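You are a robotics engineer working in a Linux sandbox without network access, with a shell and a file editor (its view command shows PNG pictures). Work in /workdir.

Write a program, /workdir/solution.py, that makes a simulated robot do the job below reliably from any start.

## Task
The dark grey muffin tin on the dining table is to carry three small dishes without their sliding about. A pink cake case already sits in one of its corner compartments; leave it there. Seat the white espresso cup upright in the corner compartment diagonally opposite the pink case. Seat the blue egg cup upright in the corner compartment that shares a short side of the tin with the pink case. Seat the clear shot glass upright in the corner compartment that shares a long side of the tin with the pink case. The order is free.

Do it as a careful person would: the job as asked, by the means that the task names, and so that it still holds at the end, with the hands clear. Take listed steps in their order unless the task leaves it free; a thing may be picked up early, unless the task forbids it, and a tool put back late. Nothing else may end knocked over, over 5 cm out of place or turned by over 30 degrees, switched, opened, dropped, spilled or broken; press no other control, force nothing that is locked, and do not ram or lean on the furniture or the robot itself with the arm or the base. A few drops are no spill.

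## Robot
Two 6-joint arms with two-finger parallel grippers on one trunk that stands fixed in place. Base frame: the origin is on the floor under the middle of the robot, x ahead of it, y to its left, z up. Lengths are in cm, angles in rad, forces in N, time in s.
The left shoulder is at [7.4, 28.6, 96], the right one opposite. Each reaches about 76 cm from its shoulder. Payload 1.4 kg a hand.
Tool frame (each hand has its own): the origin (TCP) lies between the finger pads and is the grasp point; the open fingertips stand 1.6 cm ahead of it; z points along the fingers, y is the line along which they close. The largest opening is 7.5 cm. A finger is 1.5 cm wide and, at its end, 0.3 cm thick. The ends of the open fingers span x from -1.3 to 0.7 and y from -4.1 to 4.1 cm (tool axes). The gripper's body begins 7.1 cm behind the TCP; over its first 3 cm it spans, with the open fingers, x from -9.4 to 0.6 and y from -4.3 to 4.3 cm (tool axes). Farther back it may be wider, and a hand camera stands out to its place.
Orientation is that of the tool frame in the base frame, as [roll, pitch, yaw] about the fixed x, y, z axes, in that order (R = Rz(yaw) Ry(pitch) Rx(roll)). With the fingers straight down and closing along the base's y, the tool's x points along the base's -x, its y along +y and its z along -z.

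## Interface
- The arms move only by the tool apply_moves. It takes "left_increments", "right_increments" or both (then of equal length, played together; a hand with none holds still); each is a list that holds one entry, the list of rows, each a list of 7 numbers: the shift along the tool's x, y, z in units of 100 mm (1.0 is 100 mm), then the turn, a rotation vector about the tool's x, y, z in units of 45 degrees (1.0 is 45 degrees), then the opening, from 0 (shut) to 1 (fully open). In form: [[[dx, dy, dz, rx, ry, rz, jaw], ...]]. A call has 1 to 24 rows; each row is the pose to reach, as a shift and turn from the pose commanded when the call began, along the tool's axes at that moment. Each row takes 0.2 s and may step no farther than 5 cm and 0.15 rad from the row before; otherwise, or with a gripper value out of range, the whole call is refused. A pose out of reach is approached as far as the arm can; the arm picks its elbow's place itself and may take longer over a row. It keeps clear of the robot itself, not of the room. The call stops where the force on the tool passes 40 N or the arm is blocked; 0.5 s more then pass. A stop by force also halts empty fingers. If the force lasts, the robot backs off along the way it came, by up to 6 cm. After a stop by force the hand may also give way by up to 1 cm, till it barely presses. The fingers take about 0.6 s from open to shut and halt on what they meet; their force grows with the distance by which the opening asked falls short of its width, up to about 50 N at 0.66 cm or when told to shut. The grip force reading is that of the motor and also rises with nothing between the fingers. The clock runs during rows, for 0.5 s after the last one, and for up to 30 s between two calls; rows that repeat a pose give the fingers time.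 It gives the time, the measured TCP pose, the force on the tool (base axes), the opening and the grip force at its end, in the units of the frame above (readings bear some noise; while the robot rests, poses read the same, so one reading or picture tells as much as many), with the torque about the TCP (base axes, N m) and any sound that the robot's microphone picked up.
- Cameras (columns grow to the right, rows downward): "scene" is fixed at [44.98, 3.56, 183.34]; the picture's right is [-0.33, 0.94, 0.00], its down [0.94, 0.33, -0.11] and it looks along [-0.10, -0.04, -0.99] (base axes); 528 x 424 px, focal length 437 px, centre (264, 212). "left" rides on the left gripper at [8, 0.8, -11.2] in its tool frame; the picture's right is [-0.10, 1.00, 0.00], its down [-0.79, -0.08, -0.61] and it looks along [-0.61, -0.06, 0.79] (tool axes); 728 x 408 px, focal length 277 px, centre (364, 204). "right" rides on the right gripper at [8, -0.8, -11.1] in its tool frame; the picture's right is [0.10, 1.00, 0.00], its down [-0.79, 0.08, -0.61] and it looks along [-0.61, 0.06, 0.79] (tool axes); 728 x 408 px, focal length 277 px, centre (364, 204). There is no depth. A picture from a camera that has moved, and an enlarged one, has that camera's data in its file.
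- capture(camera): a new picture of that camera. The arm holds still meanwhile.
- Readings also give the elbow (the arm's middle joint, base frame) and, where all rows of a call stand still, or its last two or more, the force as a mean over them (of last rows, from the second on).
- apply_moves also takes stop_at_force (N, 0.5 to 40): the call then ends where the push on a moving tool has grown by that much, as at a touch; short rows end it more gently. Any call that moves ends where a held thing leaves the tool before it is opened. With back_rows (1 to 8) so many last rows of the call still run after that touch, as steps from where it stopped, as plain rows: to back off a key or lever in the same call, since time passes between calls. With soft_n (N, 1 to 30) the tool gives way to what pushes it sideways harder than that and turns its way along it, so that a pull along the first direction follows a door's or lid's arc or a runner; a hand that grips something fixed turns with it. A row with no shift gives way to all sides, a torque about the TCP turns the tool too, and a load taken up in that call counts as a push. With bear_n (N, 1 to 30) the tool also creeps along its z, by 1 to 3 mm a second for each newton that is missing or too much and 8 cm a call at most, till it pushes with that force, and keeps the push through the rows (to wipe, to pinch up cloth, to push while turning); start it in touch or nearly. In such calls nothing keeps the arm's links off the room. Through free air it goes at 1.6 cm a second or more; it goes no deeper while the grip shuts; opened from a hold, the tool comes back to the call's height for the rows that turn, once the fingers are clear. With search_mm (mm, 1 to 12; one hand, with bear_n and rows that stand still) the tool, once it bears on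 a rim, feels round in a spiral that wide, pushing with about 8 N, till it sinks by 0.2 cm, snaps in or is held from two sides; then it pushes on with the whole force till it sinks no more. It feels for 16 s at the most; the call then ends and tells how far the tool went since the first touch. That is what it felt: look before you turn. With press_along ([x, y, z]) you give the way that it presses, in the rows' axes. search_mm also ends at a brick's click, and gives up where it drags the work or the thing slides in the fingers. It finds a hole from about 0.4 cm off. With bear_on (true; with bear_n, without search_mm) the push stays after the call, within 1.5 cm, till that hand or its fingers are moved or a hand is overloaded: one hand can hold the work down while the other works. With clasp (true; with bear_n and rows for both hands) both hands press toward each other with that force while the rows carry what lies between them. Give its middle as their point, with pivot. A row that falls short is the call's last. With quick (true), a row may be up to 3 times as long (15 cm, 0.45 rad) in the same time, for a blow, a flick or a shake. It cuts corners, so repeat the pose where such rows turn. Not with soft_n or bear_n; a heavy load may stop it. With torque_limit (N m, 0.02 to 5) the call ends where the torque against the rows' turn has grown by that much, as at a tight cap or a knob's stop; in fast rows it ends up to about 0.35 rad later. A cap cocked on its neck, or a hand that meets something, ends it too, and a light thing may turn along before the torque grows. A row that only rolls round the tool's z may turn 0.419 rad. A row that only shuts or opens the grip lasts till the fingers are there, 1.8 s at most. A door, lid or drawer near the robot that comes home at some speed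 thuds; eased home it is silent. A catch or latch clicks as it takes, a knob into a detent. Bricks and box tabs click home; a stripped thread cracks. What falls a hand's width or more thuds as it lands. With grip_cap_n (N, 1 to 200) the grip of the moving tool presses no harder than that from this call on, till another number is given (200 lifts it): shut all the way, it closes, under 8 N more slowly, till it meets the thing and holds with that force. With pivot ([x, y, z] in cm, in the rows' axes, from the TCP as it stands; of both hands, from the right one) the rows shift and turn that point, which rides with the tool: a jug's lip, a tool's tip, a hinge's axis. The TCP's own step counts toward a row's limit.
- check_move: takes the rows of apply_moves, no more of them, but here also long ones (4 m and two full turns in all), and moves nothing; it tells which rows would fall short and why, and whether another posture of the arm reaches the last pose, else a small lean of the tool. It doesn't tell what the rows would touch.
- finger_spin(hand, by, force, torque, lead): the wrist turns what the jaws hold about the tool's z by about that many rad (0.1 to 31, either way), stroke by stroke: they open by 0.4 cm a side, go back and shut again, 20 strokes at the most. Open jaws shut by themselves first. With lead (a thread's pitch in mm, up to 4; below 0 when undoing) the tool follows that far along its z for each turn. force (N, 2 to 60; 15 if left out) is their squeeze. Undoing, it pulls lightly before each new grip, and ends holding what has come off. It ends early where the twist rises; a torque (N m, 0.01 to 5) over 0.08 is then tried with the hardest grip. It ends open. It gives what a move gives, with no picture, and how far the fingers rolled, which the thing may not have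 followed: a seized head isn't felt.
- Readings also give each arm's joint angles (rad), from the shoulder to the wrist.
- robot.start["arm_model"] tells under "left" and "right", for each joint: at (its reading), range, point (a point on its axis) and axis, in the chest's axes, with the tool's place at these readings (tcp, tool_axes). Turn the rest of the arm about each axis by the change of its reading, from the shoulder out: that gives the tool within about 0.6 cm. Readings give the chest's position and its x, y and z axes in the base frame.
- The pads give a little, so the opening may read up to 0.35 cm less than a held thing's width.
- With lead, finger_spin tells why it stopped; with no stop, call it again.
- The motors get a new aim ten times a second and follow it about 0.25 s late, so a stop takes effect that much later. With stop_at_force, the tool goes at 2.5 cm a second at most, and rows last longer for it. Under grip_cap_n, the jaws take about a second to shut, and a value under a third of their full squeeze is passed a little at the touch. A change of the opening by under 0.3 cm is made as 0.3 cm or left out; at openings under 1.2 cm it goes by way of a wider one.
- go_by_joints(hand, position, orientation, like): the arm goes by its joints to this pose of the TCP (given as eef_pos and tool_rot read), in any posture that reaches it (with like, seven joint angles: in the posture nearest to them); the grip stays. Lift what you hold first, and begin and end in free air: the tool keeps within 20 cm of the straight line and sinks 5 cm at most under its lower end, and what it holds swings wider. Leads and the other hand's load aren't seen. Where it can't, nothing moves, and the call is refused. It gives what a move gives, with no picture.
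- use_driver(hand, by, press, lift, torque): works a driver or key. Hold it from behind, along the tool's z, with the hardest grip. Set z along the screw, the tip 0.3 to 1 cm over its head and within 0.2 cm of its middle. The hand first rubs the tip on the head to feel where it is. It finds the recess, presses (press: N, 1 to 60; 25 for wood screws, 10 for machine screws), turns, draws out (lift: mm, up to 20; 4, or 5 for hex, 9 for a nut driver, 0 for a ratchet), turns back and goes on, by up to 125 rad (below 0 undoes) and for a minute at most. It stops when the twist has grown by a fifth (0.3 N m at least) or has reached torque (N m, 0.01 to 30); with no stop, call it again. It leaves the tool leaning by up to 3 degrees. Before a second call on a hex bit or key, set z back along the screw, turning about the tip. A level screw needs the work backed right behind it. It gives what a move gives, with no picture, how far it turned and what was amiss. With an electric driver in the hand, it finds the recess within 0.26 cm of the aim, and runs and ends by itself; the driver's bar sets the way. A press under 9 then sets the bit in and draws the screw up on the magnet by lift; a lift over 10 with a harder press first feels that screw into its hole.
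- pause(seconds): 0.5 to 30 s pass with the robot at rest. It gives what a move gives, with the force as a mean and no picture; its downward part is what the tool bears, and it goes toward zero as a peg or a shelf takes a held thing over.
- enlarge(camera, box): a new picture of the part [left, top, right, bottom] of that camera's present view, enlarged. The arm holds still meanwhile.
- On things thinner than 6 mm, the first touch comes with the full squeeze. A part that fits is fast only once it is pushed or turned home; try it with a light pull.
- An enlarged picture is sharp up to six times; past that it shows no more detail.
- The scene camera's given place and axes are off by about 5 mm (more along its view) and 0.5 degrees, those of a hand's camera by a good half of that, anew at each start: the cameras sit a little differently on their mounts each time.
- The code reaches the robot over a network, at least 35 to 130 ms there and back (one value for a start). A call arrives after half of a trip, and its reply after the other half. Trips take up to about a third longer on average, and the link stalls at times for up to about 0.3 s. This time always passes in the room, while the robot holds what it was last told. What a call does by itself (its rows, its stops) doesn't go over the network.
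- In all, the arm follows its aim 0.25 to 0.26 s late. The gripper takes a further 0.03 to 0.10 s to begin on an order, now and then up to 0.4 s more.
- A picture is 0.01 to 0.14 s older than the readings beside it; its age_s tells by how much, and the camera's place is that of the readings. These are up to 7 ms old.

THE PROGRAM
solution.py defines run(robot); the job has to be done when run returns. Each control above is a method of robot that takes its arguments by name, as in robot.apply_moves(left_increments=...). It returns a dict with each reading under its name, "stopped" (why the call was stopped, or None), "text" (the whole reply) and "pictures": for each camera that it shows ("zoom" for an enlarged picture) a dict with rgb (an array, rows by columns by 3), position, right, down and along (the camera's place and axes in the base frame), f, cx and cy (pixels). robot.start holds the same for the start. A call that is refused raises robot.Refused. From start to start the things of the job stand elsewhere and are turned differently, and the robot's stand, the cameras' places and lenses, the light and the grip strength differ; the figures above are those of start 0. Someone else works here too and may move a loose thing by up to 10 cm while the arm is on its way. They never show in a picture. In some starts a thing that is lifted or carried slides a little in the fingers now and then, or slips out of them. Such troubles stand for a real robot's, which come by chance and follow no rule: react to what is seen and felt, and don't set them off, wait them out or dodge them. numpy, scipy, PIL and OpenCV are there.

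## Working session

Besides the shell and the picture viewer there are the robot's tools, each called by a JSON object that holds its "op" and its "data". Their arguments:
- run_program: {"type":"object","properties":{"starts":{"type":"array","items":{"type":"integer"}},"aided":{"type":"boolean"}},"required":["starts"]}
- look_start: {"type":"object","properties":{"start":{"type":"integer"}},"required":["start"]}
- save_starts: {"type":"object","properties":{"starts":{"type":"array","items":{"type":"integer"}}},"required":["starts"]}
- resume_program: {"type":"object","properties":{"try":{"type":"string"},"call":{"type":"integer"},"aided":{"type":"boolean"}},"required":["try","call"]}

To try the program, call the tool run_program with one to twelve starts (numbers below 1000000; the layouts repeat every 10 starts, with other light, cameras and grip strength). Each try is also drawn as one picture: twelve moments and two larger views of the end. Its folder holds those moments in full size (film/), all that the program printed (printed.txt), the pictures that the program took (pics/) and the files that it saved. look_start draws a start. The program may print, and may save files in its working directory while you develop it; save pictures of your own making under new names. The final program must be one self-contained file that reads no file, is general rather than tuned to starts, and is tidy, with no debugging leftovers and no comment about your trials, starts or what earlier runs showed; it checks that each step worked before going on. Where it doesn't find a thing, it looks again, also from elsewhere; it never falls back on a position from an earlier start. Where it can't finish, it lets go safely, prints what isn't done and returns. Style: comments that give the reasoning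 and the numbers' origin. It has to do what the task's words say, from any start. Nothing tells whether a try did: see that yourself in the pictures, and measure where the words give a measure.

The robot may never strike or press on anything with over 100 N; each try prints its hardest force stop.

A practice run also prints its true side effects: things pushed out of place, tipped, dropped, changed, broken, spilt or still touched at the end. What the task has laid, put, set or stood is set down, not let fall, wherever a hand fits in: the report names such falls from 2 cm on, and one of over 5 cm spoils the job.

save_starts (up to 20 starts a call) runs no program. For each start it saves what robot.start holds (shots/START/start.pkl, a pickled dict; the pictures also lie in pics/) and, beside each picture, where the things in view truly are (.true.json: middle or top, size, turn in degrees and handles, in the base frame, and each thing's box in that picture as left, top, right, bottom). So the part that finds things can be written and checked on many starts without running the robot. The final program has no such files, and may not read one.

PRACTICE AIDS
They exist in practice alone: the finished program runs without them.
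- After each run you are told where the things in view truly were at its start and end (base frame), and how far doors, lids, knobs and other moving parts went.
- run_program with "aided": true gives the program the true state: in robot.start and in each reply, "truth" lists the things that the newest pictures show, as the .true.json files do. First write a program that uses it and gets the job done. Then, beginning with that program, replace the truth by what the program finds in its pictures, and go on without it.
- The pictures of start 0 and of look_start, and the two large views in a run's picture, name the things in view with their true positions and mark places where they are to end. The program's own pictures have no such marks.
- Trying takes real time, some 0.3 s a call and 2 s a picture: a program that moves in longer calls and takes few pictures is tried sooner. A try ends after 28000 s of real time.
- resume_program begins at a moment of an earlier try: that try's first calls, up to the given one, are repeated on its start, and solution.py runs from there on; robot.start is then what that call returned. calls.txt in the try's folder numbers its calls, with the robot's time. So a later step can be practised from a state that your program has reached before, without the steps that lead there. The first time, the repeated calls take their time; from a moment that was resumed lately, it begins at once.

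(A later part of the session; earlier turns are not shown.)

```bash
        pose = self.room.poses.get(dish) or self.sweep(dish)
        arm = self.nearest_arm(pose.middle)
        self.face(arm, pose.middle, 11)
        plain = pose.tilt == 0      # it stands on the table
        pose = self.note(self.sight(arm, pose, 1 * DEG if plain else None, 0.8))
        if not self.room.is_seated(pose, 5 * DEG, 0.5):
            seat = self.room.tin.seat(dish)
            if any(other.clearance(seat.hull()).min() < 0 for other in self.room.others(dish)):
                raise Trouble(f"something is in the way of the {dish.name}")
            pose = self.shift(pose)
        if self.room.is_seated(pose, 5 * DEG, 0.5):
            self.seated.add(dish)

    def shift(self, pose):
        """Pick a dish up and put it down. Returns its pose as seen afterwards."""
        planner = Planner(self.room, self.arms, pose.dish)
        hold = planner.pick(pose)
        if not hold.arm.aligned:
            self.align(hold.arm)
            planner = Planner(self.room, self.arms, pose.dish)
            hold = planner.pick(pose)
        arm = hold.arm
        for other in self.arms:
            if other is not arm:
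                self.park(other)
        held = self.grip(hold, pose)
        try:
            held, goal, put = self.carry(planner, arm, held)
            held = self.lower(goal, put, held)
        except (Trouble, self.robot.Refused):
            self.abandon(hold, pose, held)
            raise
        self.let_go(arm, put.gap)
        pose = self.note(self.sight(arm, self.last_seen[pose.dish], 4 * DEG, 0.4))
        if norm(pose.middle - goal.middle) > 2.5 or angle_between(pose.axis, goal.axis) > 30 * DEG:
            raise Trouble(f"the {pose.dish.name} did not stay as it was put")
        return pose

    def grip(self, hold, pose):
        """Close in on a dish step by step and grip it. Returns its pose in the tool frame."""
        arm, planned = hold.arm, pose
        tcp, axes = hold.fitted_to(pose)
        self.travel(arm, tcp - APPROACH * axes[:, 2], axes)
        arm.set_gap(hold.gap)
        for back in (3.0, 0, 0, 0, None):
            seen = self.sight(arm, pose, 1 * DEG if planned.tilt == 0 else 3 * DEG, 0.4)
            # The plan's margins hold only near to what it was made for.
            if norm(seen.middle - planned.middle) > 2 or angle_between(seen.axis, planned.axis) > 0.3:
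                self.note(seen)
                raise Trouble(f"the {pose.dish.name} is not as it seemed")
            pose = Pose(pose.dish, seen.rim, self.room.settled(seen).axis)
            tcp, axes = hold.fitted_to(pose)
            # A pad is 1.5 cm wide; within a third of that it bears on the dish's widest part.
            off = norm(tcp - arm.tcp)
            log("   grip error", np.round((arm.tcp - tcp) @ axes, 2)) #DBG
            if off < (0.3 if back is not None else 0.5):
                break
            if back is None:
                raise Trouble("the hand does not settle on its place")
            arm.move(tcp - back * axes[:, 2], axes, CREEP, within=0.4 if back else 0.25)
        held = pose.in_hand(arm.tcp, arm.axes)
        arm.set_gap(0)
        log("   gap", arm.gap) #DBG
        self.check_grip(arm, pose.dish)
        return held.shifted((0, -held.rim[1], 0))       # the fingers have centred it

    @staticmethod
    def check_grip(arm, dish):
        """The dishes taper by up to 0.6 cm where they are gripped, and the pads give 0.35."""
        if not -1.1 < arm.gap - 2 * dish.radius < 0.5:
            raise Trouble(f"the {dish.name} is not between the fingers as it should be")

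    def watch(self, arm, held):
        """Measure the dish in the hand, as it may slide there."""
        self.check_grip(arm, held.dish)
        view = arm.look()
        others = self.room.others(held.dish)
        self.tin_in_view = arm.align(view, self.room.tin, [*others, held.in_room(arm.tcp, arm.axes)])
        expected = held.in_room(arm.tcp, arm.axes)
        zoom = self.room.blank(arm.look_closely(view, expected), held.dish)
        seen, score = fit_dish(zoom, self.room.tin, expected, 3 * DEG, 0.3)
        if score < SURE:
            seen, score = max((seen, score), fit_dish(zoom, self.room.tin, expected, 12 * DEG, 0.5, 8000),
                              key=lambda found: found[1])
        self.last_seen[held.dish] = seen if score > LIKELY else expected
        held = self.last_seen[held.dish].in_hand(arm.tcp, arm.axes)
        log("   held", np.round(held.rim, 2), np.round(held.axis, 2)) #DBG
        return held

    def carry(self, planner, arm, held):
        """Lift the dish and take it over its goal. Returns the dish in the tool frame, the
        goal and the hold there."""
        goal, put = planner.put(arm, held)
        arm.move(*route(self.room, arm, put.tcp, put.axes, held)[0], CARRY)
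        held = self.watch(arm, held)
        for _ in range(3):
            goal, put = planner.put(arm, held)
            self.travel(arm, put.tcp, put.axes, held)
            before, held = held, self.watch(arm, held)
            if angle_between(before.axis, held.axis) < 3 * DEG:
                break
        return held, goal, put

    def lower(self, goal, put, held):
        """Set the dish down, steering by what the camera sees of it and of the tin."""
        arm = put.arm
        into_well = self.room.tin.distance(goal.middle) < 0
        if into_well and not self.tin_in_view:
            raise Trouble("the tin is not where it was")

        def go(height, within):
            dish = held.in_room(np.zeros(3), put.axes)
            arm.move(at_height(goal.foot - dish.foot, goal.bottom - dish.bottom + height),
                     put.axes, CREEP, within)
            return self.watch(arm, held)

        # The arm gives 1 cm to 5 N, so aiming a little too low is a light touch. Away from the
        # tin the hand's height is less sure.
        heights = (TIN_TOP_Z + 0.7 - goal.bottom, 1.0, -0.25) if into_well else (1.0, -0.6)
        for _ in range(3):
            for height in heights:
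                held = go(height, 0.3 if height > 0 else None)
            seen = self.last_seen[held.dish]
            log("   down", np.round(seen.foot - goal.foot, 2)) #DBG
            if seen.bottom < goal.bottom + (0.4 if into_well else 0.8):
                return held
        raise Trouble(f"the {held.dish.name} does not go down")

    def let_go(self, arm, gap):
        """Open the fingers and draw the hand back along them."""
        arm.relax()
        arm.set_gap(gap)
        self.draw_back(arm)

    @staticmethod
    def draw_back(arm):
        arm.move(arm.tcp - APPROACH * arm.axes[:, 2], arm.axes, CARRY)
        arm.set_gap(FULL_GAP)

    def abandon(self, hold, pose, held):
        """End a move that has gone wrong. What is still in the hand is set down, not let fall."""
        arm = hold.arm
        self.last_seen[pose.dish] = held.in_room(arm.tcp, arm.axes)

    def free_hands(self):
        for arm in self.arms:
            if arm.tcp[2] < 85:
                arm.move(arm.tcp + 4 * UP, arm.axes, CARRY)
            if arm.jaw < 1:
                arm.set_gap(FULL_GAP)

    def next_dish(self):
        """The dish to work on; after a failure the others get their turn first."""
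        left = [dish for dish in DISHES
                if dish not in self.seated and self.failures[dish] < MOST_FAILURES]
        return min(left, key=self.failures.get, default=None)


def run(robot):
    robot = Spy(robot) #DBG
    job = Job(robot)
    for _ in range(ROUNDS):
        dish = None
        try:
            job.survey()
            dish = job.next_dish()
            if dish is None:
                break
            job.advance(dish)
        except (Trouble, robot.Refused) as trouble:
            log("TROUBLE", trouble) #DBG
            if dish is not None:
                job.failures[dish] += 1
            job.free_hands()
    for dish in DISHES:
        if dish not in job.seated:
            print(f"Not done: the {dish.name} is not in its compartment.")
E
cat >> dev/parts/90_debug.py <<'E'


def show_map(room):
    v = room.overhead.copy()
    v.rgb = v.rgb.copy()
    v.rgb[room.to_rough == 0] //= 2
    v.rgb[room.to_clutter == 0] = (255, 0, 0)
    show("clutter", v, np.vstack([room.free_spots(EGG_CUP, np.array([6, y, 92])) for y in (30, -30)] + [p.hull()[-16:] for p in room.poses.values()]))
E
dev/build.sh
cat > dev/t8.py <<'E'
# offline: kinematics, clutter maps and plans on saved parked pictures
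import sys,glob,json,pickle,time,os; sys.path.insert(0,'/workdir/dev')
import lib; from lib import *
from mont import mont
def load(f):
    j=json.load(open(f[:-4]+'.json')); j['rgb']=cv2.imread(f)[...,::-1].copy(); return View(j)
class R: pass
def arms(s=0):
    r=R(); r.start=pickle.load(open(f'/workdir/shots/{s}/start.pkl','rb')); return [Arm(r,'left'),Arm(r,'right')]
lib.log=print
if __name__=='__main__':
    A=arms(); a=A[1]; rng=np.random.default_rng(0)
    q=rng.uniform((-0.8,0,0.7,-1.2,0.7,-1.95),(1.2,1.6,2.3,1.4,2.4,1.95),(6000,6))
    p,Rm,_=a.forward(q); k=(Rm[:,2,2]<-np.cos(65*DEG))&(p[:,2]>77)&(p[:,2]<95)&(norm((p-a.base)[:,:2])>25)
    t=time.time(); j=a.inverse(p[k],Rm[k]); print(k.sum(),time.time()-t,np.isnan(j[:,0]).mean(),np.nanmax(np.abs(j-q[k])))
    ims=[]
    lib.show=lambda tag,v,pts: ims.append((v,pts))
    out=[]
    for s in (10,11,12,13,14,15,16,17,18,19,1,2):
        f=sorted(glob.glob(f'runs/009_start{s}/pics/*_scene.png'))[1]; v=load(f); tin=find_tin(v); room=Room(v,tin)
        for d in (EGG_CUP,CUP,GLASS):
            g=standing_guesses(room.blank(v,d),tin,d)
            if g: room.poses[d]=g[0]
        room.map_clutter(); v,pts=ims[-1]; im=v.rgb.copy()
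        for p in v.project(pts): cv2.circle(im,tuple(p.astype(int).tolist()),2,(0,255,0),-1)
        out.append(im)
    mont(out,4,'v/a.png',scale=0.75)
E
python3 dev/t8.py
```

```text
1588 solution.py
938 0.03018927574157715 0.0 1.0325074129013956e-14
```

View /workdir/v/a.png

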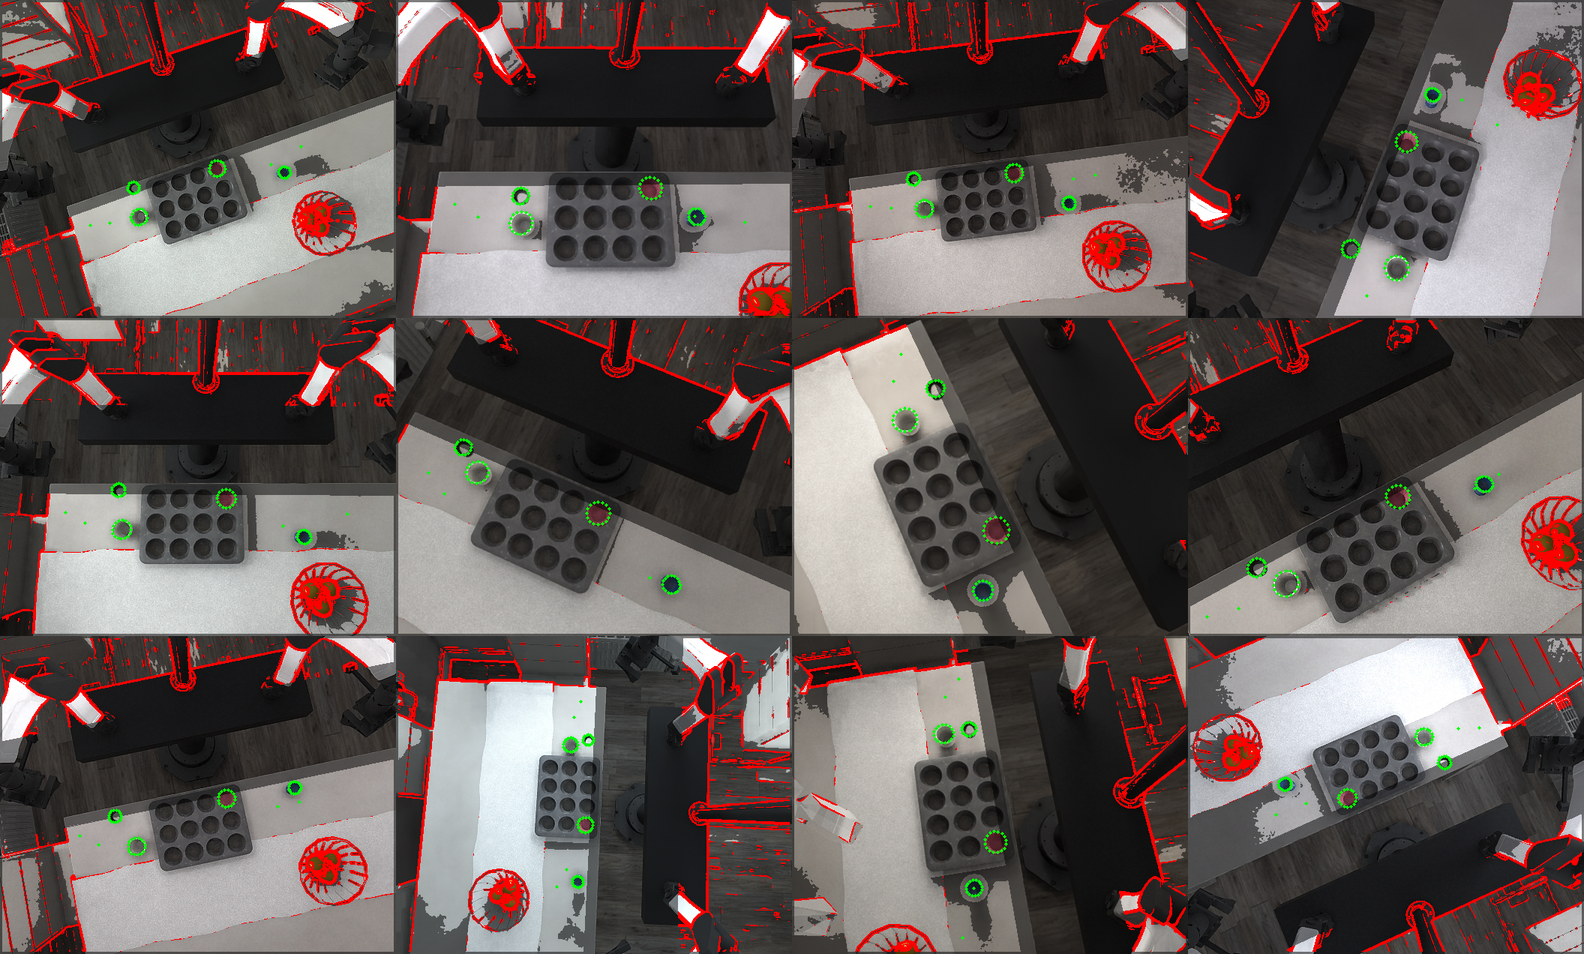

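```bash
cd /workdir; ls; ls dev dev/parts; wc -l dev/parts/*; cat dev/build.sh; cat dev/parts/10_head.py dev/parts/20_vision.py
```

```text
__pycache__
dev
pics
runs
shots
solution.py
start0
v
dev:
base0.py
build.sh
dbg.py
ev.py
kin.py
lib.py
mont.py
obs.pkl
parts
parts_v1
pr.sh
t1.py
t2.py
t3.py
t4.py
t5.py
t6.py
t7.py
t8.py
vis0.py

dev/parts:
10_head.py
20_vision.py
30_scene.py
35_room.py
40_arm.py
45_plan.py
50_job.py
90_debug.py
  132 dev/parts/10_head.py
  348 dev/parts/20_vision.py
  165 dev/parts/30_scene.py
   88 dev/parts/35_room.py
  263 dev/parts/40_arm.py
  180 dev/parts/45_plan.py
  352 dev/parts/50_job.py
   60 dev/parts/90_debug.py
 1588 total
#!/bin/bash
# dev build: with debug lines. "final": strip them.
cd /workdir
if [ "$1" = final ]; then cat dev/parts/[1-8]*.py | grep -v '#DBG' > solution.py
else cat dev/parts/*.py > solution.py; fi
cat dev/parts/*.py > dev/lib.py
python3 -m py_compile solution.py && wc -l solution.py
"""Seat an espresso cup, a shot glass and an egg cup in three corners of a muffin tin.

The overhead camera tells roughly where things are. The arms' readings are off by degrees and
by up to a centimetre, so all fine work is steered by the hand's camera: known shapes are fitted
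to the edges in its pictures. The fingertips tell where that camera sits on the hand, the tin's
compartments tell how the hand lies in the room, and a dish's outline tells where the dish is.

The job goes in rounds: survey the table, then move one dish one step nearer to its seat. So a
dish that has been moved or has slipped is simply found anew, and one that has fallen over is
stood up on the table first.

Lengths are in cm, angles in rad, and places in the base frame unless said otherwise.
"""
import copy
from dataclasses import dataclass

import cv2
import numpy as np
from scipy.ndimage import map_coordinates
from scipy.spatial.transform import Rotation, Slerp

UP = np.array([0.0, 0.0, 1.0])
DEG = np.pi / 180

# The furniture and the tin. The compartments ("wells") are measured in hand camera pictures.
TABLE_Z = 76.0
TIN_TOP_Z = TABLE_Z + 3.35
TIN_FLOOR_Z = TABLE_Z + 0.45
TIN_HALF = np.array([17.5, 13.25])      # half of the long and of the short side
WELL_PITCH = np.array([8.0, 8.3])       # along the long and the short side
WELL_RADIUS, WELL_FLOOR_RADIUS = 3.49, 2.5
WELLS = [(i, j) for i in (-1.5, -0.5, 0.5, 1.5) for j in (-1, 0, 1)]    # in pitches


@dataclass(frozen=True)
class Dish:
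    """A dish as a solid of revolution, measured in enlarged pictures."""
    name: str
    profile: tuple      # (radius, height) from the foot up to the rim
    bore: float         # inner radius of the rim
    well: tuple         # the compartment that it belongs in
    perch: float = 0.0  # how far above that compartment's floor its taper holds the dish

    @property
    def radius(self):
        return self.profile[-1][0]

    @property
    def height(self):
        return self.profile[-1][1]


# The tin's axes are chosen to point at the pink case, so it is always in well (1.5, 1). The
# other corner of its short side is then (1.5, -1), and that of its long side (-1.5, 1).
CASE = Dish("cake case", ((2.4, 0), (3.2, 3.0)), 3.1, (1.5, 1), 0.15)
CUP = Dish("espresso cup", ((1.8, 0), (2.8, 1.5), (3.08, 5.5)), 2.78, (-1.5, -1), 0.65)
GLASS = Dish("shot glass", ((1.7, 0), (2.28, 5.5)), 2.05, (-1.5, 1))
EGG_CUP = Dish("egg cup", ((1.98, 0), (1.88, 0.4), (0.75, 1.2), (0.9, 1.45), (2.0, 2.6),
                           (2.27, 4.8)), 2.01, (1.5, -1))
LYING_TILT = 85 * DEG       # all three taper by 4 to 6 degrees

# Outline of one fully open finger as its camera sees it (tool frame): along the outer side to
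# the tip and back along the inner side. Mean of fits to pictures with many camera mounts.
FINGER_OUTLINE = np.array([(0.75, 5.19, -3.3), (0.70, 4.41, -1.31), (0.52, 4.03, 1.67),
                           (0.53, 3.75, 1.52), (-0.52, 3.75, 1.53), (-1.97, 3.75, -0.11)])
FINGERTIP = np.array([0.0, 0.0, 1.55])      # between the ends of the pads (tool frame)
FULL_GAP = 7.5


class Trouble(Exception):
    """A step did not work; the table has to be looked at afresh."""


def turn(rotvec):
    return Rotation.from_rotvec(rotvec).as_matrix()


def rotvec_of(matrix):
    return Rotation.from_matrix(matrix).as_rotvec()


def inverted(matrix):
    return np.swapaxes(matrix, -1, -2)


def rotated(matrix, v):
    return (matrix @ v[..., None])[..., 0]


def norm(v):
    return np.linalg.norm(v, axis=-1)


def unit(v):
    return v / (norm(v)[..., None] + 1e-12)


def heading(angle):
    return np.stack([np.cos(angle), np.sin(angle), np.zeros_like(angle)], -1)


def angle_between(a, b):
    return np.arccos(np.clip((a * b).sum(-1), -1, 1))


def turn_onto(a, b):
    """The smallest rotation that takes one direction to another."""
    return turn(unit(np.cross(a, b)) * angle_between(a, b))


def at_height(xy, z):
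    return np.concatenate([xy[..., :2], np.full(xy.shape[:-1] + (1,), float(z))], -1)


def grid(xs, ys):
    return np.stack(np.meshgrid(xs, ys, indexing="ij"), -1)


def corner_distance(a, b):
    """Signed distance from a body, given the signed distances from two faces at right angles."""
    return np.hypot(np.maximum(a, 0), np.maximum(b, 0)) + np.minimum(np.maximum(a, b), 0)


def spaced(points, order, apart, count):
    """Up to `count` indices from `order`, skipping points within `apart` of an earlier one."""
    chosen = []
    while len(order) and len(chosen) < count:
        chosen.append(order[0])
        order = order[norm(points[order] - points[order[0]]) > apart]
    return chosen


# ------------------------------------------------------------------ pictures and edge fitting

class View:
    """A picture with its camera's place and axes (columns: right, down, along)."""

    def __init__(self, picture):
        self.rgb = picture["rgb"]
        self.place = np.array(picture["position"], float)
        axes = np.array([picture["right"], picture["down"], picture["along"]], float).T
        self.axes = Rotation.from_matrix(axes).as_matrix()
        self.f = picture["f"]
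        self.centre = np.array([picture["cx"], picture["cy"]]) - 0.5    # pixel middles count
        self.size = np.array(self.rgb.shape[1::-1])
        # In logarithms an edge is as strong in dim light as in bright; the 15 damps dark grain.
        self.log = cv2.GaussianBlur(np.log(self.rgb.astype(np.float32) + 15), (0, 0), 0.9)
        self.free = np.zeros(self.rgb.shape[:2], np.uint8)      # where edges may be trusted
        self.free[3:-3, 3:-3] = 1
        self._fields = {}

    def project(self, points):
        d = (points - self.place) @ self.axes
        return d[..., :2] / np.maximum(d[..., 2:], 1e-3) * self.f + self.centre

    def scale(self, point):
        """Pixels per cm at a point."""
        return self.f / ((point - self.place) @ self.axes[:, 2])

    def hide(self, points, margin):
        """Blank out what a convex body with these points covers, and a margin in pixels."""
        hull = cv2.convexHull(np.clip(self.project(points), -5000, 5000).astype(np.int32))
        cv2.fillConvexPoly(self.free, hull, 0)
        cv2.polylines(self.free, [hull], True, 0, 2 * margin + 1)
        self._fields = {}

    def hide_line(self, points, width):
        """Blank out a closed line, `width` cm wide."""
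        pixels = np.rint(np.clip(self.project(points), -5000, 5000)).astype(np.int32)
        thickness = np.clip(width * self.scale(points.mean(0)), 2, 20)
        cv2.polylines(self.free, [pixels], True, 0, int(thickness))
        self._fields = {}

    def copy(self):
        """The same picture, to blank out other parts of it."""
        other = copy.copy(self)
        other.free = self.free.copy()
        return other

    def pick(self, image, pixels):
        at = np.clip(np.rint(pixels), 0, self.size - 1).astype(np.intp)
        return image[at[..., 1], at[..., 0]]

    def shows(self, points):
        return self.pick(self.free, self.project(points)) > 0

    def colour(self, points):
        """Logarithms of red, green and blue at these points."""
        return self.pick(self.log, self.project(points))

    def normals(self, points, tangents):
        along = self.project(points + 0.01 * tangents) - self.project(points)
        return unit(along[..., ::-1] * (1, -1))

    def field(self, blur):
        """Thinned edges as doubled-angle vectors, spread by `blur` pixels.

        Doubling the angle makes light-to-dark and dark-to-light alike, and lets grain and
        texture cancel out. Faint edges count nearly as much as strong ones: a white cup on a
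        light table must not lose against the tin beside it.
        """
        if not self._fields:
            gx, gy = (cv2.Sobel(self.log, -1, *order) / 8 for order in ((1, 0), (0, 1)))
            cos2, sin2 = (gx * gx - gy * gy).mean(2), (2 * gx * gy).mean(2)
            power = np.hypot(cos2, sin2)
            angle = np.arctan2(sin2, cos2) / 2
            dx, dy = (np.int16(2e4 * np.sqrt(power) * f(angle)) for f in (np.cos, np.sin))
            thin = cv2.Canny(dx, dy, 60, 120, L2gradient=True) > 0
            weight = thin * self.free / (power + 0.008 ** 2)    # half weight at 0.8 % a pixel
            self._fields[0] = np.dstack([cos2 * weight, sin2 * weight]).astype(np.float32)
        if blur not in self._fields:
            spread = cv2.GaussianBlur(self._fields[0], (0, 0), blur) * (2.5 * blur)
            self._fields[blur] = spread / np.maximum(np.linalg.norm(spread, axis=2), 1)[..., None]
        return self._fields[blur]

    def support(self, points, normals, blur):
        """For each point, about 1 if an edge with that normal runs through it, else about 0."""
        seen = self.pick(self.field(blur), self.project(points))
        nx, ny = normals[..., 0], normals[..., 1]
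        return seen[..., 0] * (nx * nx - ny * ny) + seen[..., 1] * (2 * nx * ny)

    def edge_offsets(self, pixels, normals, reach):
        """How far along its normal each pixel is from an edge, and that edge's contrast."""
        steps = np.arange(-reach - 1, reach + 1.01, 0.5)
        side = normals[:, ::-1] * (1, -1)
        at = (pixels[:, None, None] + steps[:, None, None] * normals[:, None, None]
              + np.array([-1.5, 0, 1.5])[:, None] * side[:, None, None])
        cut = np.stack([map_coordinates(self.log[..., c], [at[..., 1], at[..., 0]], order=1,
                                        mode="nearest").mean(2) for c in range(3)], -1)
        slope = np.sqrt(((cut[:, 2:] - cut[:, :-2]) ** 2).mean(2))
        before, here, after = slope[:, :-2], slope[:, 1:-1], slope[:, 2:]
        steps = steps[2:-2]
        merit = ((here >= before) & (here > after)) * np.sqrt(here) * np.exp(-(steps / reach) ** 2)
        row, best = np.arange(len(pixels)), merit.argmax(1)
        a, b, c = before[row, best], here[row, best], after[row, best]
        vertex = np.clip((a - c) / (2 * (a - 2 * b + c) - 1e-9), -0.5, 0.5)
        return steps[best] + 0.5 * vertex, b * (merit[row, best] > 0)


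@dataclass
class Fit:
    """A rigid motion about a pivot that brings a contour onto the edges of a picture."""
    pivot: np.ndarray
    motion: np.ndarray          # rotation vector, then shift
    score: float = 0.0          # share of the visible contour that lies on an edge
    count: int = 0              # visible contour points

    @property
    def rotation(self):
        return turn(self.motion[:3])

    def apply(self, points):
        return (points - self.pivot) @ self.rotation.T + self.pivot + self.motion[3:]

    def undo(self, points):
        return (points - self.pivot - self.motion[3:]) @ self.rotation + self.pivot


def fit_contour(view, contour, pivot, spread, blurs=(5, 3, 3, 2, 2, 1.3, 1.3), tries=4000):
    """Find the motion that lays a body's contour on the picture's edges.

    contour(eye) gives points and tangents of the unmoved body as seen from `eye`. spread holds
    the standard deviations expected of the six numbers of the motion. A random search that
    narrows down on its best guesses comes first, as nearest-edge steps alone would catch on
    the wrong one of two close edges.
    """
    spread = np.array(spread, float)
    rng = np.random.default_rng(0)
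    fit = Fit(np.array(pivot, float), np.zeros(6))
    guesses = rng.normal(size=(tries, 6)) * spread
    for blur in blurs:
        points, tangents = contour(fit.undo(view.place))
        normals = view.normals(fit.apply(points), tangents @ fit.rotation.T)
        count = max(view.shows(fit.apply(points)).sum(), 20)
        moved = (points - pivot) @ turn(guesses[:, :3]).transpose(0, 2, 1)
        moved += pivot + guesses[:, None, 3:]
        merit = view.support(moved, normals, blur).sum(1) / count
        merit -= 0.004 * ((guesses / spread) ** 2).sum(1)
        best = guesses[np.argsort(-merit)[:30]]
        fit.motion = best[0]
        # Breed from the best, with steps as wide and as slanted as they lie apart.
        a, b, c = (best[rng.integers(len(best), size=600)] for _ in range(3))
        guesses = np.vstack([best, a + 0.6 * (b - c) + 0.02 * spread * rng.normal(size=(600, 6))])
    return refine_contour(view, contour, fit, spread)


def refine_contour(view, contour, fit, spread):
    """Pull a fit onto the nearest edges, to a fraction of a pixel, and score it."""
    for reach in (3, 2.5, 2, 2, 2, 2):
        points, tangents = contour(fit.undo(view.place))
        shown = view.shows(fit.apply(points))
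        points, tangents = points[shown], tangents[shown] @ fit.rotation.T
        if len(points) < 12:
            return Fit(fit.pivot, fit.motion)
        pixels = view.project(fit.apply(points))
        normals = view.normals(fit.apply(points), tangents)
        offset, contrast = view.edge_offsets(pixels, normals, reach)
        nudged = [view.project(Fit(fit.pivot, fit.motion + 1e-4 * e).apply(points))
                  for e in np.eye(6)]
        slopes = np.stack([((p - pixels) * normals).sum(1) / 1e-4 for p in nudged], 1)
        # Faint and far edges count less. Neighbours err alike, so each is worth only 1 pixel.
        weight = contrast ** 2 / (contrast ** 2 + 0.01 ** 2) / (1 + (3 * offset / reach) ** 2)
        fit.motion = fit.motion + np.linalg.solve(
            slopes.T @ (weight[:, None] * slopes) + np.diag(spread ** -2.0),
            slopes.T @ (weight * offset) - fit.motion / spread ** 2)
    fit.score = float(view.support(fit.apply(points), normals, 1.3).mean())
    fit.count = len(points)
    return fit


# ------------------------------------------------------------------------------------ shapes

def ring(radius, count):
    """Points and tangents of a level circle round the origin."""
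    angles = np.arange(count) * 2 * np.pi / count
    return radius * heading(angles), heading(angles + np.pi / 2)


def segment(a, b, count):
    share = (np.arange(count)[:, None] + 0.5) / count
    return a + share * (b - a), np.tile(unit(b - a), (count, 1))


def joined(parts):
    return tuple(np.concatenate(column) for column in zip(*parts))


def finger_contour(_eye):
    return joined(segment(a * side, b * side, count)
                  for side in ((1, 1, 1), (1, -1, 1))
                  for a, b, count in zip(FINGER_OUTLINE, FINGER_OUTLINE[1:], (6, 10, 2, 8, 8)))


@dataclass(eq=False)
class Tin:
    centre: np.ndarray          # of its top
    axes: np.ndarray            # rows: along the long and the short side, toward the pink case

    def well(self, index):
        return self.centre + (WELL_PITCH * index) @ self.axes

    def seat(self, dish):
        return Pose.standing(dish, self.well(dish.well), TIN_FLOOR_Z + dish.perch)

    def corners(self):
        return self.centre + (TIN_HALF * [(1, 1), (1, -1), (-1, -1), (-1, 1)]) @ self.axes

    def rims(self, wells):
        points, tangents = ring(WELL_RADIUS, 28)
        return joined((points + self.well(index), tangents) for index in wells)

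    def outline(self):
        """The four sides, less the rounded corners."""
        corners = self.corners()
        return joined(segment(a + 2.6 * unit(b - a), b - 2.6 * unit(b - a), 20)
                      for a, b in zip(corners, np.roll(corners, 1, 0)))

    def distance(self, points):
        """How far points are outside the tin, seen from above; below 0 inside."""
        beyond = np.abs((points - self.centre) @ self.axes.T) - TIN_HALF
        return corner_distance(beyond[..., 0], beyond[..., 1])

    def off_well(self, points):
        """How far points are from the middle of the nearest well, seen from above."""
        steps = (points - self.centre) @ self.axes.T / WELL_PITCH + CASE.well
        return norm((steps - np.clip(np.rint(steps), 0, (3, 2))) * WELL_PITCH)

    def clearance(self, points):
        """Distance from the tin, taken as a block with twelve holes."""
        z = points[..., 2]
        radius = np.interp(z, (TIN_FLOOR_Z, TIN_TOP_Z), (WELL_FLOOR_RADIUS, WELL_RADIUS), left=0)
        aside = np.maximum(self.distance(points), radius - self.off_well(points))
        return corner_distance(aside, z - TIN_TOP_Z)

    def hides(self, points, eye):
        """Whether the tin's top lies between the eye and these points."""
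        share = (TIN_TOP_Z - points[:, 2:]) / (eye[2] - points[:, 2:])
        crossing = points + share * (eye - points)
        return ((points[:, 2] < TIN_TOP_Z) & (eye[2] > TIN_TOP_Z) & (self.distance(crossing) < 0)
                & (self.off_well(crossing) > WELL_RADIUS))


@dataclass(eq=False)
class Pose:
    """Where a dish is: the middle of its rim, and its axis from the foot to the rim."""
    dish: Dish
    rim: np.ndarray
    axis: np.ndarray

    @classmethod
    def around(cls, dish, middle, axis):
        return cls(dish, middle + dish.height / 2 * axis, axis)

    @classmethod
    def standing(cls, dish, place, floor=TABLE_Z):
        return cls(dish, at_height(place, floor + dish.height), UP)

    @property
    def foot(self):
        return self.rim - self.dish.height * self.axis

    @property
    def middle(self):
        return self.rim - self.dish.height / 2 * self.axis

    @property
    def tilt(self):
        return angle_between(self.axis, UP)

    @property
    def bottom(self):
        """Height of the lowest point."""
        return min(self.foot[2] + h * self.axis[2] - r * np.sin(self.tilt)
                   for r, h in self.dish.profile)

    def frame(self):
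        across = unit(np.cross(self.axis, (0, 1, 0) if abs(self.axis[2]) > 0.99 else UP))
        return np.stack([across, np.cross(self.axis, across), self.axis], 1)

    def moved(self, fit):
        return Pose(self.dish, fit.apply(self.rim), fit.rotation @ self.axis)

    def shifted(self, shift):
        return Pose(self.dish, self.rim + shift, self.axis)

    def on_table(self):
        return self.shifted((TABLE_Z - self.bottom) * UP)

    def in_hand(self, tcp, axes):
        """This pose in the tool frame."""
        return Pose(self.dish, (self.rim - tcp) @ axes, self.axis @ axes)

    def in_room(self, tcp, axes):
        """This pose, which is given in the tool frame, in the base frame."""
        return Pose(self.dish, axes @ self.rim + tcp, axes @ self.axis)

    def hull(self):
        points = [ring(r, 16)[0] + h * UP for r, h in self.dish.profile]
        return np.concatenate(points) @ self.frame().T + self.foot

    def clearance(self, points):
        """Distance from the dish, taken as a solid cylinder."""
        height = (points - self.middle) @ self.axis
        aside = norm(points - self.middle - height[..., None] * self.axis)
        return corner_distance(aside - self.dish.radius, np.abs(height) - self.dish.height / 2)

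    def contour(self, eye):
        """The rim's two circles and the silhouette, as far as they are seen from `eye`."""
        frame = self.frame()
        eye = (eye - self.foot) @ frame
        radii, heights = np.array(self.dish.profile).T
        flare = np.diff(radii) / np.diff(heights)
        # Each band of the wall is a cone. It faces the eye where the eye's offset along the
        # radius exceeds the radius that the cone would have at the eye's height.
        at_eye = radii[:-1] + flare * (eye[2] - heights[:-1])
        outward, tangents = ring(1.0, 48)
        facing = np.vstack([np.full(48, eye[2] < 0), outward @ eye > at_eye[:, None],
                            np.full(48, eye[2] > heights[-1])])
        parts = []
        for k, (r, h) in enumerate(self.dish.profile):
            edge = facing[k] != facing[k + 1] if k < len(flare) else facing[k] | facing[k + 1]
            parts.append((r * outward[edge] + h * UP, tangents[edge]))
        for k in np.flatnonzero(np.abs(at_eye) < norm(eye[:2])):
            count = int(np.ceil(3 * (heights[k + 1] - heights[k])))
            for side in (-1, 1):
                out = heading(np.arctan2(eye[1], eye[0])
                              + side * np.arccos(at_eye[k] / norm(eye[:2])))
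                parts.append(segment(radii[k] * out + heights[k] * UP,
                                     radii[k + 1] * out + heights[k + 1] * UP, count))
        points, along = joined(parts)
        ray = points[:, None] + np.linspace(0.3, 7, 24)[:, None] * unit(eye - points)[:, None]
        wall = np.interp(ray[..., 2], heights, radii, left=0, right=0)
        clear = (np.linalg.norm(ray[..., :2], axis=2) > wall - 0.03).all(1)
        parts = [(points[clear], along[clear])]
        if eye[2] > heights[-1]:
            parts.append((self.dish.bore * outward + heights[-1] * UP, tangents))
        points, along = joined(parts)
        return points @ frame.T + self.foot, along @ frame.T
```

```bash
cd /workdir; cat dev/parts/30_scene.py dev/parts/35_room.py
```

```text
# ---------------------------------------------------------------------------- finding things

GRID_STEP = 0.3     # about a pixel of the overhead camera
# All of the table that the arms can reach.
GRID = grid(np.arange(20, 85, GRID_STEP), np.arange(-62, 62, GRID_STEP))
PLACES = GRID.reshape(-1, 2)

# The ways that a dish can rest on the table, and evenly spread ways for it to lie in or on the
# tin (a golden-angle spiral; neighbours are about 14 degrees apart).
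LYING_AXES = np.sin(LYING_TILT) * heading(np.arange(0, 360, 10) * DEG) + np.cos(LYING_TILT) * UP
TABLE_AXES = np.vstack([UP, -UP, LYING_AXES])
ANY_AXES = np.array([np.sqrt(1 - z * z) * heading(2.39996 * k) + z * UP
                     for k, z in enumerate(np.linspace(1, -1, 200))])

# Scores of a dish's outline in an enlarged picture. The china scores 0.7 to 0.95 and the glass,
# whose edges are faint, 0.55 to 0.8. Other things score up to 0.45.
SURE, LIKELY = 0.6, 0.48


def enlarge(robot, camera, view, point, half):
    """An enlarged picture of `half` cm round a point, or None if that is out of view.

    It takes over the corrected camera pose of `view`, a picture from the same place."""
    middle, reach = view.project(point), half * view.scale(point)
    low, high = np.maximum(middle - reach, 0), np.minimum(middle + reach, view.size - 1)
    if reach < 0 or (high - low).min() < max(20, reach):
        return None
    reply = robot.enlarge(camera=camera, box=[float(x) for x in (*low, *high)])
    zoom = View(reply["pictures"]["zoom"])
    zoom.place, zoom.axes = view.place, view.axes
    return zoom


def circle_map(view, radius, z):
    """For each grid place, how well a level circle there lies on edges of the picture."""
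    centres = at_height(GRID, z)
    points, tangents = ring(radius, 24)
    normals = view.normals(points + centres.mean((0, 1)), tangents)
    return np.mean([view.support(centres + p, n, 1.3) for p, n in zip(points, normals)], 0)


def pink_share(view, tin):
    """Share of the case's well that is pink: red beats green there by over 55 % (0.45 in
    logarithms), and on nothing else in the room by over 35 %."""
    inside = np.concatenate([ring(r, 16)[0] for r in (1.0, 1.8, 2.6)])
    seen = view.colour(inside + tin.well(CASE.well))
    return np.mean(seen[:, 0] - seen[:, 1] > 0.45)


def find_tin(view):
    """The tin in an overhead picture, from its lattice of twelve circles and the pink case.
    None if it is not seen.

    The tin's size in the picture also tells how high the camera truly is; view is set right.
    """
    circles = circle_map(view, WELL_RADIUS, TIN_TOP_Z).astype(np.float32)
    sides = heading(np.arange(0, 180, 3)[:, None] * DEG + (0, np.pi / 2))
    lattices = np.array([
        sum(cv2.warpAffine(circles, np.array([[1, 0, -dy], [0, 1, -dx]]), circles.shape[::-1])
            for dx, dy, _ in (WELL_PITCH * WELLS) @ axes / GRID_STEP).ravel()
        for axes in sides])
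    found = []
    # A lattice also fits one pitch aside, so the three best are tried with the tin's outline.
    for index in spaced(PLACES, np.argsort(-lattices.max(0)), 4.0, 3):
        tin = Tin(at_height(PLACES[index], TIN_TOP_Z), sides[lattices[:, index].argmax()])
        contour = joined([tin.rims(WELLS), tin.outline()])
        found.append((tin, fit_contour(view, lambda _eye: contour, tin.centre,
                                       (1e-4, 1e-4, 0.02, 0.4, 0.4, 1.5), (2, 1.3), 600)))
    tin, fit = max(found, key=lambda entry: entry[1].score)
    if fit.score < 0.4:
        return None
    view.place = view.place - fit.motion[5] * UP
    centre, axes = at_height(fit.apply(tin.centre), TIN_TOP_Z), tin.axes @ fit.rotation.T
    tin = max((Tin(centre, at_height(axes, 0) * [[a], [b]]) for a in (1, -1) for b in (1, -1)),
              key=lambda flip: pink_share(view, flip))
    return tin if pink_share(view, tin) > 0.4 else None


def has_its_colour(view, pose):
    """Whether the picture shows the dish's colour inside its outline.

    In logarithms, blue less red is over 0.5 on the egg cup and within 0.25 of nothing on white
    or clear things, whatever the camera's cast. On fruit and on the case it is far below."""
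    inside = pose.middle + 0.7 * (pose.hull() - pose.middle)
    seen = view.colour(inside[view.shows(inside)])
    if len(seen) < 6:
        return False
    blueness = seen[:, 2] - seen[:, 0]
    if pose.dish is EGG_CUP:
        return np.mean(blueness > 0.35) > 0.4
    return -0.3 < np.median(blueness) < 0.35


def fit_dish(view, tin, pose, tilt, shift, tries=3000):
    """The dish's pose near an expected one, and its score. `tilt` and `shift` tell how far off
    that expectation may be."""
    if view is None:
        return pose, 0.0

    def contour(eye):
        points, tangents = pose.contour(eye)
        shown = ~tin.hides(points, view.place)
        return points[shown], tangents[shown]

    widest = float(np.clip(np.rint(0.2 * view.scale(pose.rim)), 3, 8))      # 2 mm, in pixels
    blurs = sorted((widest, widest, 0.6 * widest, 3, 2, 2, 1.3), reverse=True)
    spread = np.append(np.full(3, tilt), np.broadcast_to(shift, 3))
    fit = fit_contour(view, contour, pose.rim, spread, blurs, tries)
    found = pose.moved(fit)
    credible = fit.count > 45 and has_its_colour(view, found)
    log(f"   fit {pose.dish.name} {fit.score:.2f}{'' if credible else ' NO'} n{fit.count} at {np.round(found.middle, 2)} moved {np.round(fit.motion[3:], 1)} tilt {found.tilt / DEG:.0f} hd {np.arctan2(found.axis[1], found.axis[0]) / DEG:.0f}") #DBG
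    show(pose.dish.name + " %.2f" % fit.score, view, found.contour(view.place)[0]) #DBG
    return found, fit.score if credible else 0.0


def standing_guesses(view, tin, dish):
    """Places on the table where an overhead picture shows a ring like the dish's rim."""
    z = TABLE_Z + dish.height
    scores = (circle_map(view, dish.radius, z) + circle_map(view, dish.bore, z)).ravel()
    scores[tin.distance(at_height(PLACES, 0)) < 1] = -np.inf
    poses = [Pose.standing(dish, PLACES[k]) for k in spaced(PLACES, np.argsort(-scores), 2.0, 6)]
    return [pose for pose in poses if has_its_colour(view, pose)]


def any_guesses(view, tin, dish, centre, reach, apart):
    """Poses in which the dish might stand or lie within `reach` of a place, the best first.

    Each way of resting is tried at each place of a fine grid. The answers differ from each
    other by `apart` cm at the rim or the foot."""
    steps = np.arange(-reach, reach + 0.01, 0.35)
    places = at_height(grid(steps, steps).reshape(-1, 2) + centre[:2], TIN_TOP_Z)
    blur = float(max(1.3, np.rint(0.17 * view.scale(places.mean(0)))))
    beside = tin.distance(places)
    found = []
    for axes, where in ((TABLE_AXES, places[beside > 1.5]), (ANY_AXES, places[beside < 3.0])):
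        if not len(where):
            continue
        poses = [Pose.around(dish, where.mean(0), axis) for axis in axes]
        if axes is TABLE_AXES:
            poses = [pose.on_table() for pose in poses]
        shifts = where - where.mean(0)
        scores = []
        for pose in poses:
            points, tangents = (part[::2] for part in pose.contour(view.place))
            normals = view.normals(points, tangents)
            # Twenty more in the divisor keep short outlines from winning by chance.
            scores.append(view.support(points + shifts[:, None], normals, blur).sum(1)
                          / (len(points) + 20))
        scores = np.array(scores)
        pairs = [*enumerate(scores.argmax(1)), *zip(scores.argmax(0), range(len(where)))]
        found += [(scores[k, n], poses[k].shifted(shifts[n])) for k, n in pairs]
    ends = np.array([np.append(pose.rim, pose.foot) for _, pose in found])
    best = spaced(ends, np.argsort([-score for score, _ in found]), apart, 12)
    return [found[k][1] for k in best if has_its_colour(view, found[k][1])]


def identify(view, tin, guess, reach=1.5):
    """The best fitting pose of a dish near a guess, however it lies, and its score."""
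    if view is None:
        return guess, 0.0
    guesses = any_guesses(view, tin, guess.dish, guess.middle, reach, 1.5)[:6]
    return max((fit_dish(view, tin, pose, 6 * DEG, 0.5, 1500) for pose in guesses),
               key=lambda entry: entry[1], default=(guess, 0.0))


# ------------------------------------------------------------------------ what is on the table

CLUTTER_TOP_Z = TABLE_Z + 13    # one picture tells no height, so take that of a fruit bowl


class Room:
    """The tin, the dishes and the rest of the table, as of one overhead picture."""

    def __init__(self, overhead, tin):
        self.overhead, self.tin = overhead, tin
        self.poses = {CASE: tin.seat(CASE)}
        self.to_clutter = self.to_rough = None      # distances in the picture, in cm

    def others(self, dish):
        return [pose for pose in self.poses.values() if pose.dish is not dish]

    def is_seated(self, pose, tilt, height):
        """Whether a dish stands in its own well. The floor leaves it 0.8 cm of play."""
        off = pose.foot - self.tin.seat(pose.dish).foot
        return pose.tilt < tilt and norm(off[:2]) < 1.3 and abs(off[2]) < height

    def settled(self, pose):
        """A pose made exact, if it is near to one in which the dish rests on the table."""
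        tilt = min((0, LYING_TILT, np.pi), key=lambda rest: abs(rest - pose.tilt))
        if (self.tin.distance(pose.middle) < 1 or abs(tilt - pose.tilt) > 8 * DEG
                or abs(pose.bottom - TABLE_Z) > 1.2):
            return pose
        axis = np.sin(tilt) * unit(at_height(pose.axis, 0)) + np.cos(tilt) * UP
        return Pose(pose.dish, pose.rim, axis).on_table()

    def blank(self, view, dish):
        """A copy of a view without the edges of the tin and of the other dishes."""
        if view is None:
            return None
        view = view.copy()
        for index in WELLS:
            view.hide_line(self.tin.rims([index])[0], 0.2)
        view.hide_line(self.tin.corners(), 0.2)
        for pose in self.others(dish):
            view.hide(pose.hull(), 3)
        return view

    def clearance(self, points, dish):
        """Distance from the table, the tin and the dishes other than this one."""
        return np.min([points[..., 2] - TABLE_Z, self.tin.clearance(points),
                       *(pose.clearance(points) for pose in self.others(dish))], 0)

    def map_clutter(self):
        """Mark what else is on the table: strong edges that belong to nothing known."""
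        view, corners = self.overhead.copy(), self.tin.corners()
        # Only the table behind the tin's front is certain to be table.
        front = corners[:, 0].min() + 3
        view.hide(at_height(grid((0, front), (-120, 120)).reshape(-1, 2), TABLE_Z), 0)
        known = view.free == 0
        view.hide(np.vstack([corners, at_height(corners, TABLE_Z)]), 5)
        for pose in self.poses.values():
            view.hide(pose.hull(), 7)
        slope = np.sqrt(sum((cv2.Sobel(view.log, -1, *order) / 8) ** 2
                            for order in ((1, 0), (0, 1))).max(2))
        # Wires and fruit change by over 7 % a pixel, the hem of a cloth and shadows by less.
        clutter = (slope > 0.07) & (view.free > 0)
        # The floor beside the table is a third darker than its top.
        light = view.log.mean(2)
        beside = np.abs(self.tin.distance(at_height(PLACES, 0)) - 6) < 2
        samples = at_height(PLACES[beside & (PLACES[:, 0] > front)], TABLE_Z)
        dark = (light < np.median(view.pick(light, view.project(samples))) - 0.3) & (view.free > 0)
        self.to_clutter, self.to_rough = (
            cv2.distanceTransform(np.uint8(~mask), cv2.DIST_L2, 5) / view.scale(self.tin.centre)
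            for mask in (clutter, clutter | dark | known))
        show_map(self) #DBG

    def clutter_clearance(self, points):
        aside = self.overhead.pick(self.to_clutter, self.overhead.project(points))
        return np.maximum(aside, points[..., 2] - CLUTTER_TOP_Z)

    def free_spots(self, dish, base):
        """Bare places on the table within an arm's easy reach, near to the dish's seat."""
        places = at_height(PLACES, TABLE_Z)
        bare = self.overhead.pick(self.to_rough, self.overhead.project(places))
        space = np.min([bare + 2, self.tin.distance(places),
                        *(pose.clearance(places + UP) for pose in self.others(dish))], 0)
        # The hand can lean every way only at about 40 cm from the arm's base.
        cost = (np.abs(norm((places - base)[:, :2]) - 40) + 1.5 * np.maximum(11 - space, 0)
                + 0.1 * norm(places - self.tin.well(dish.well)))
        order = np.argsort(cost)
        return places[spaced(places, order[(space[order] > 6) & (cost[order] < 25)], 8.0, 2)]
```

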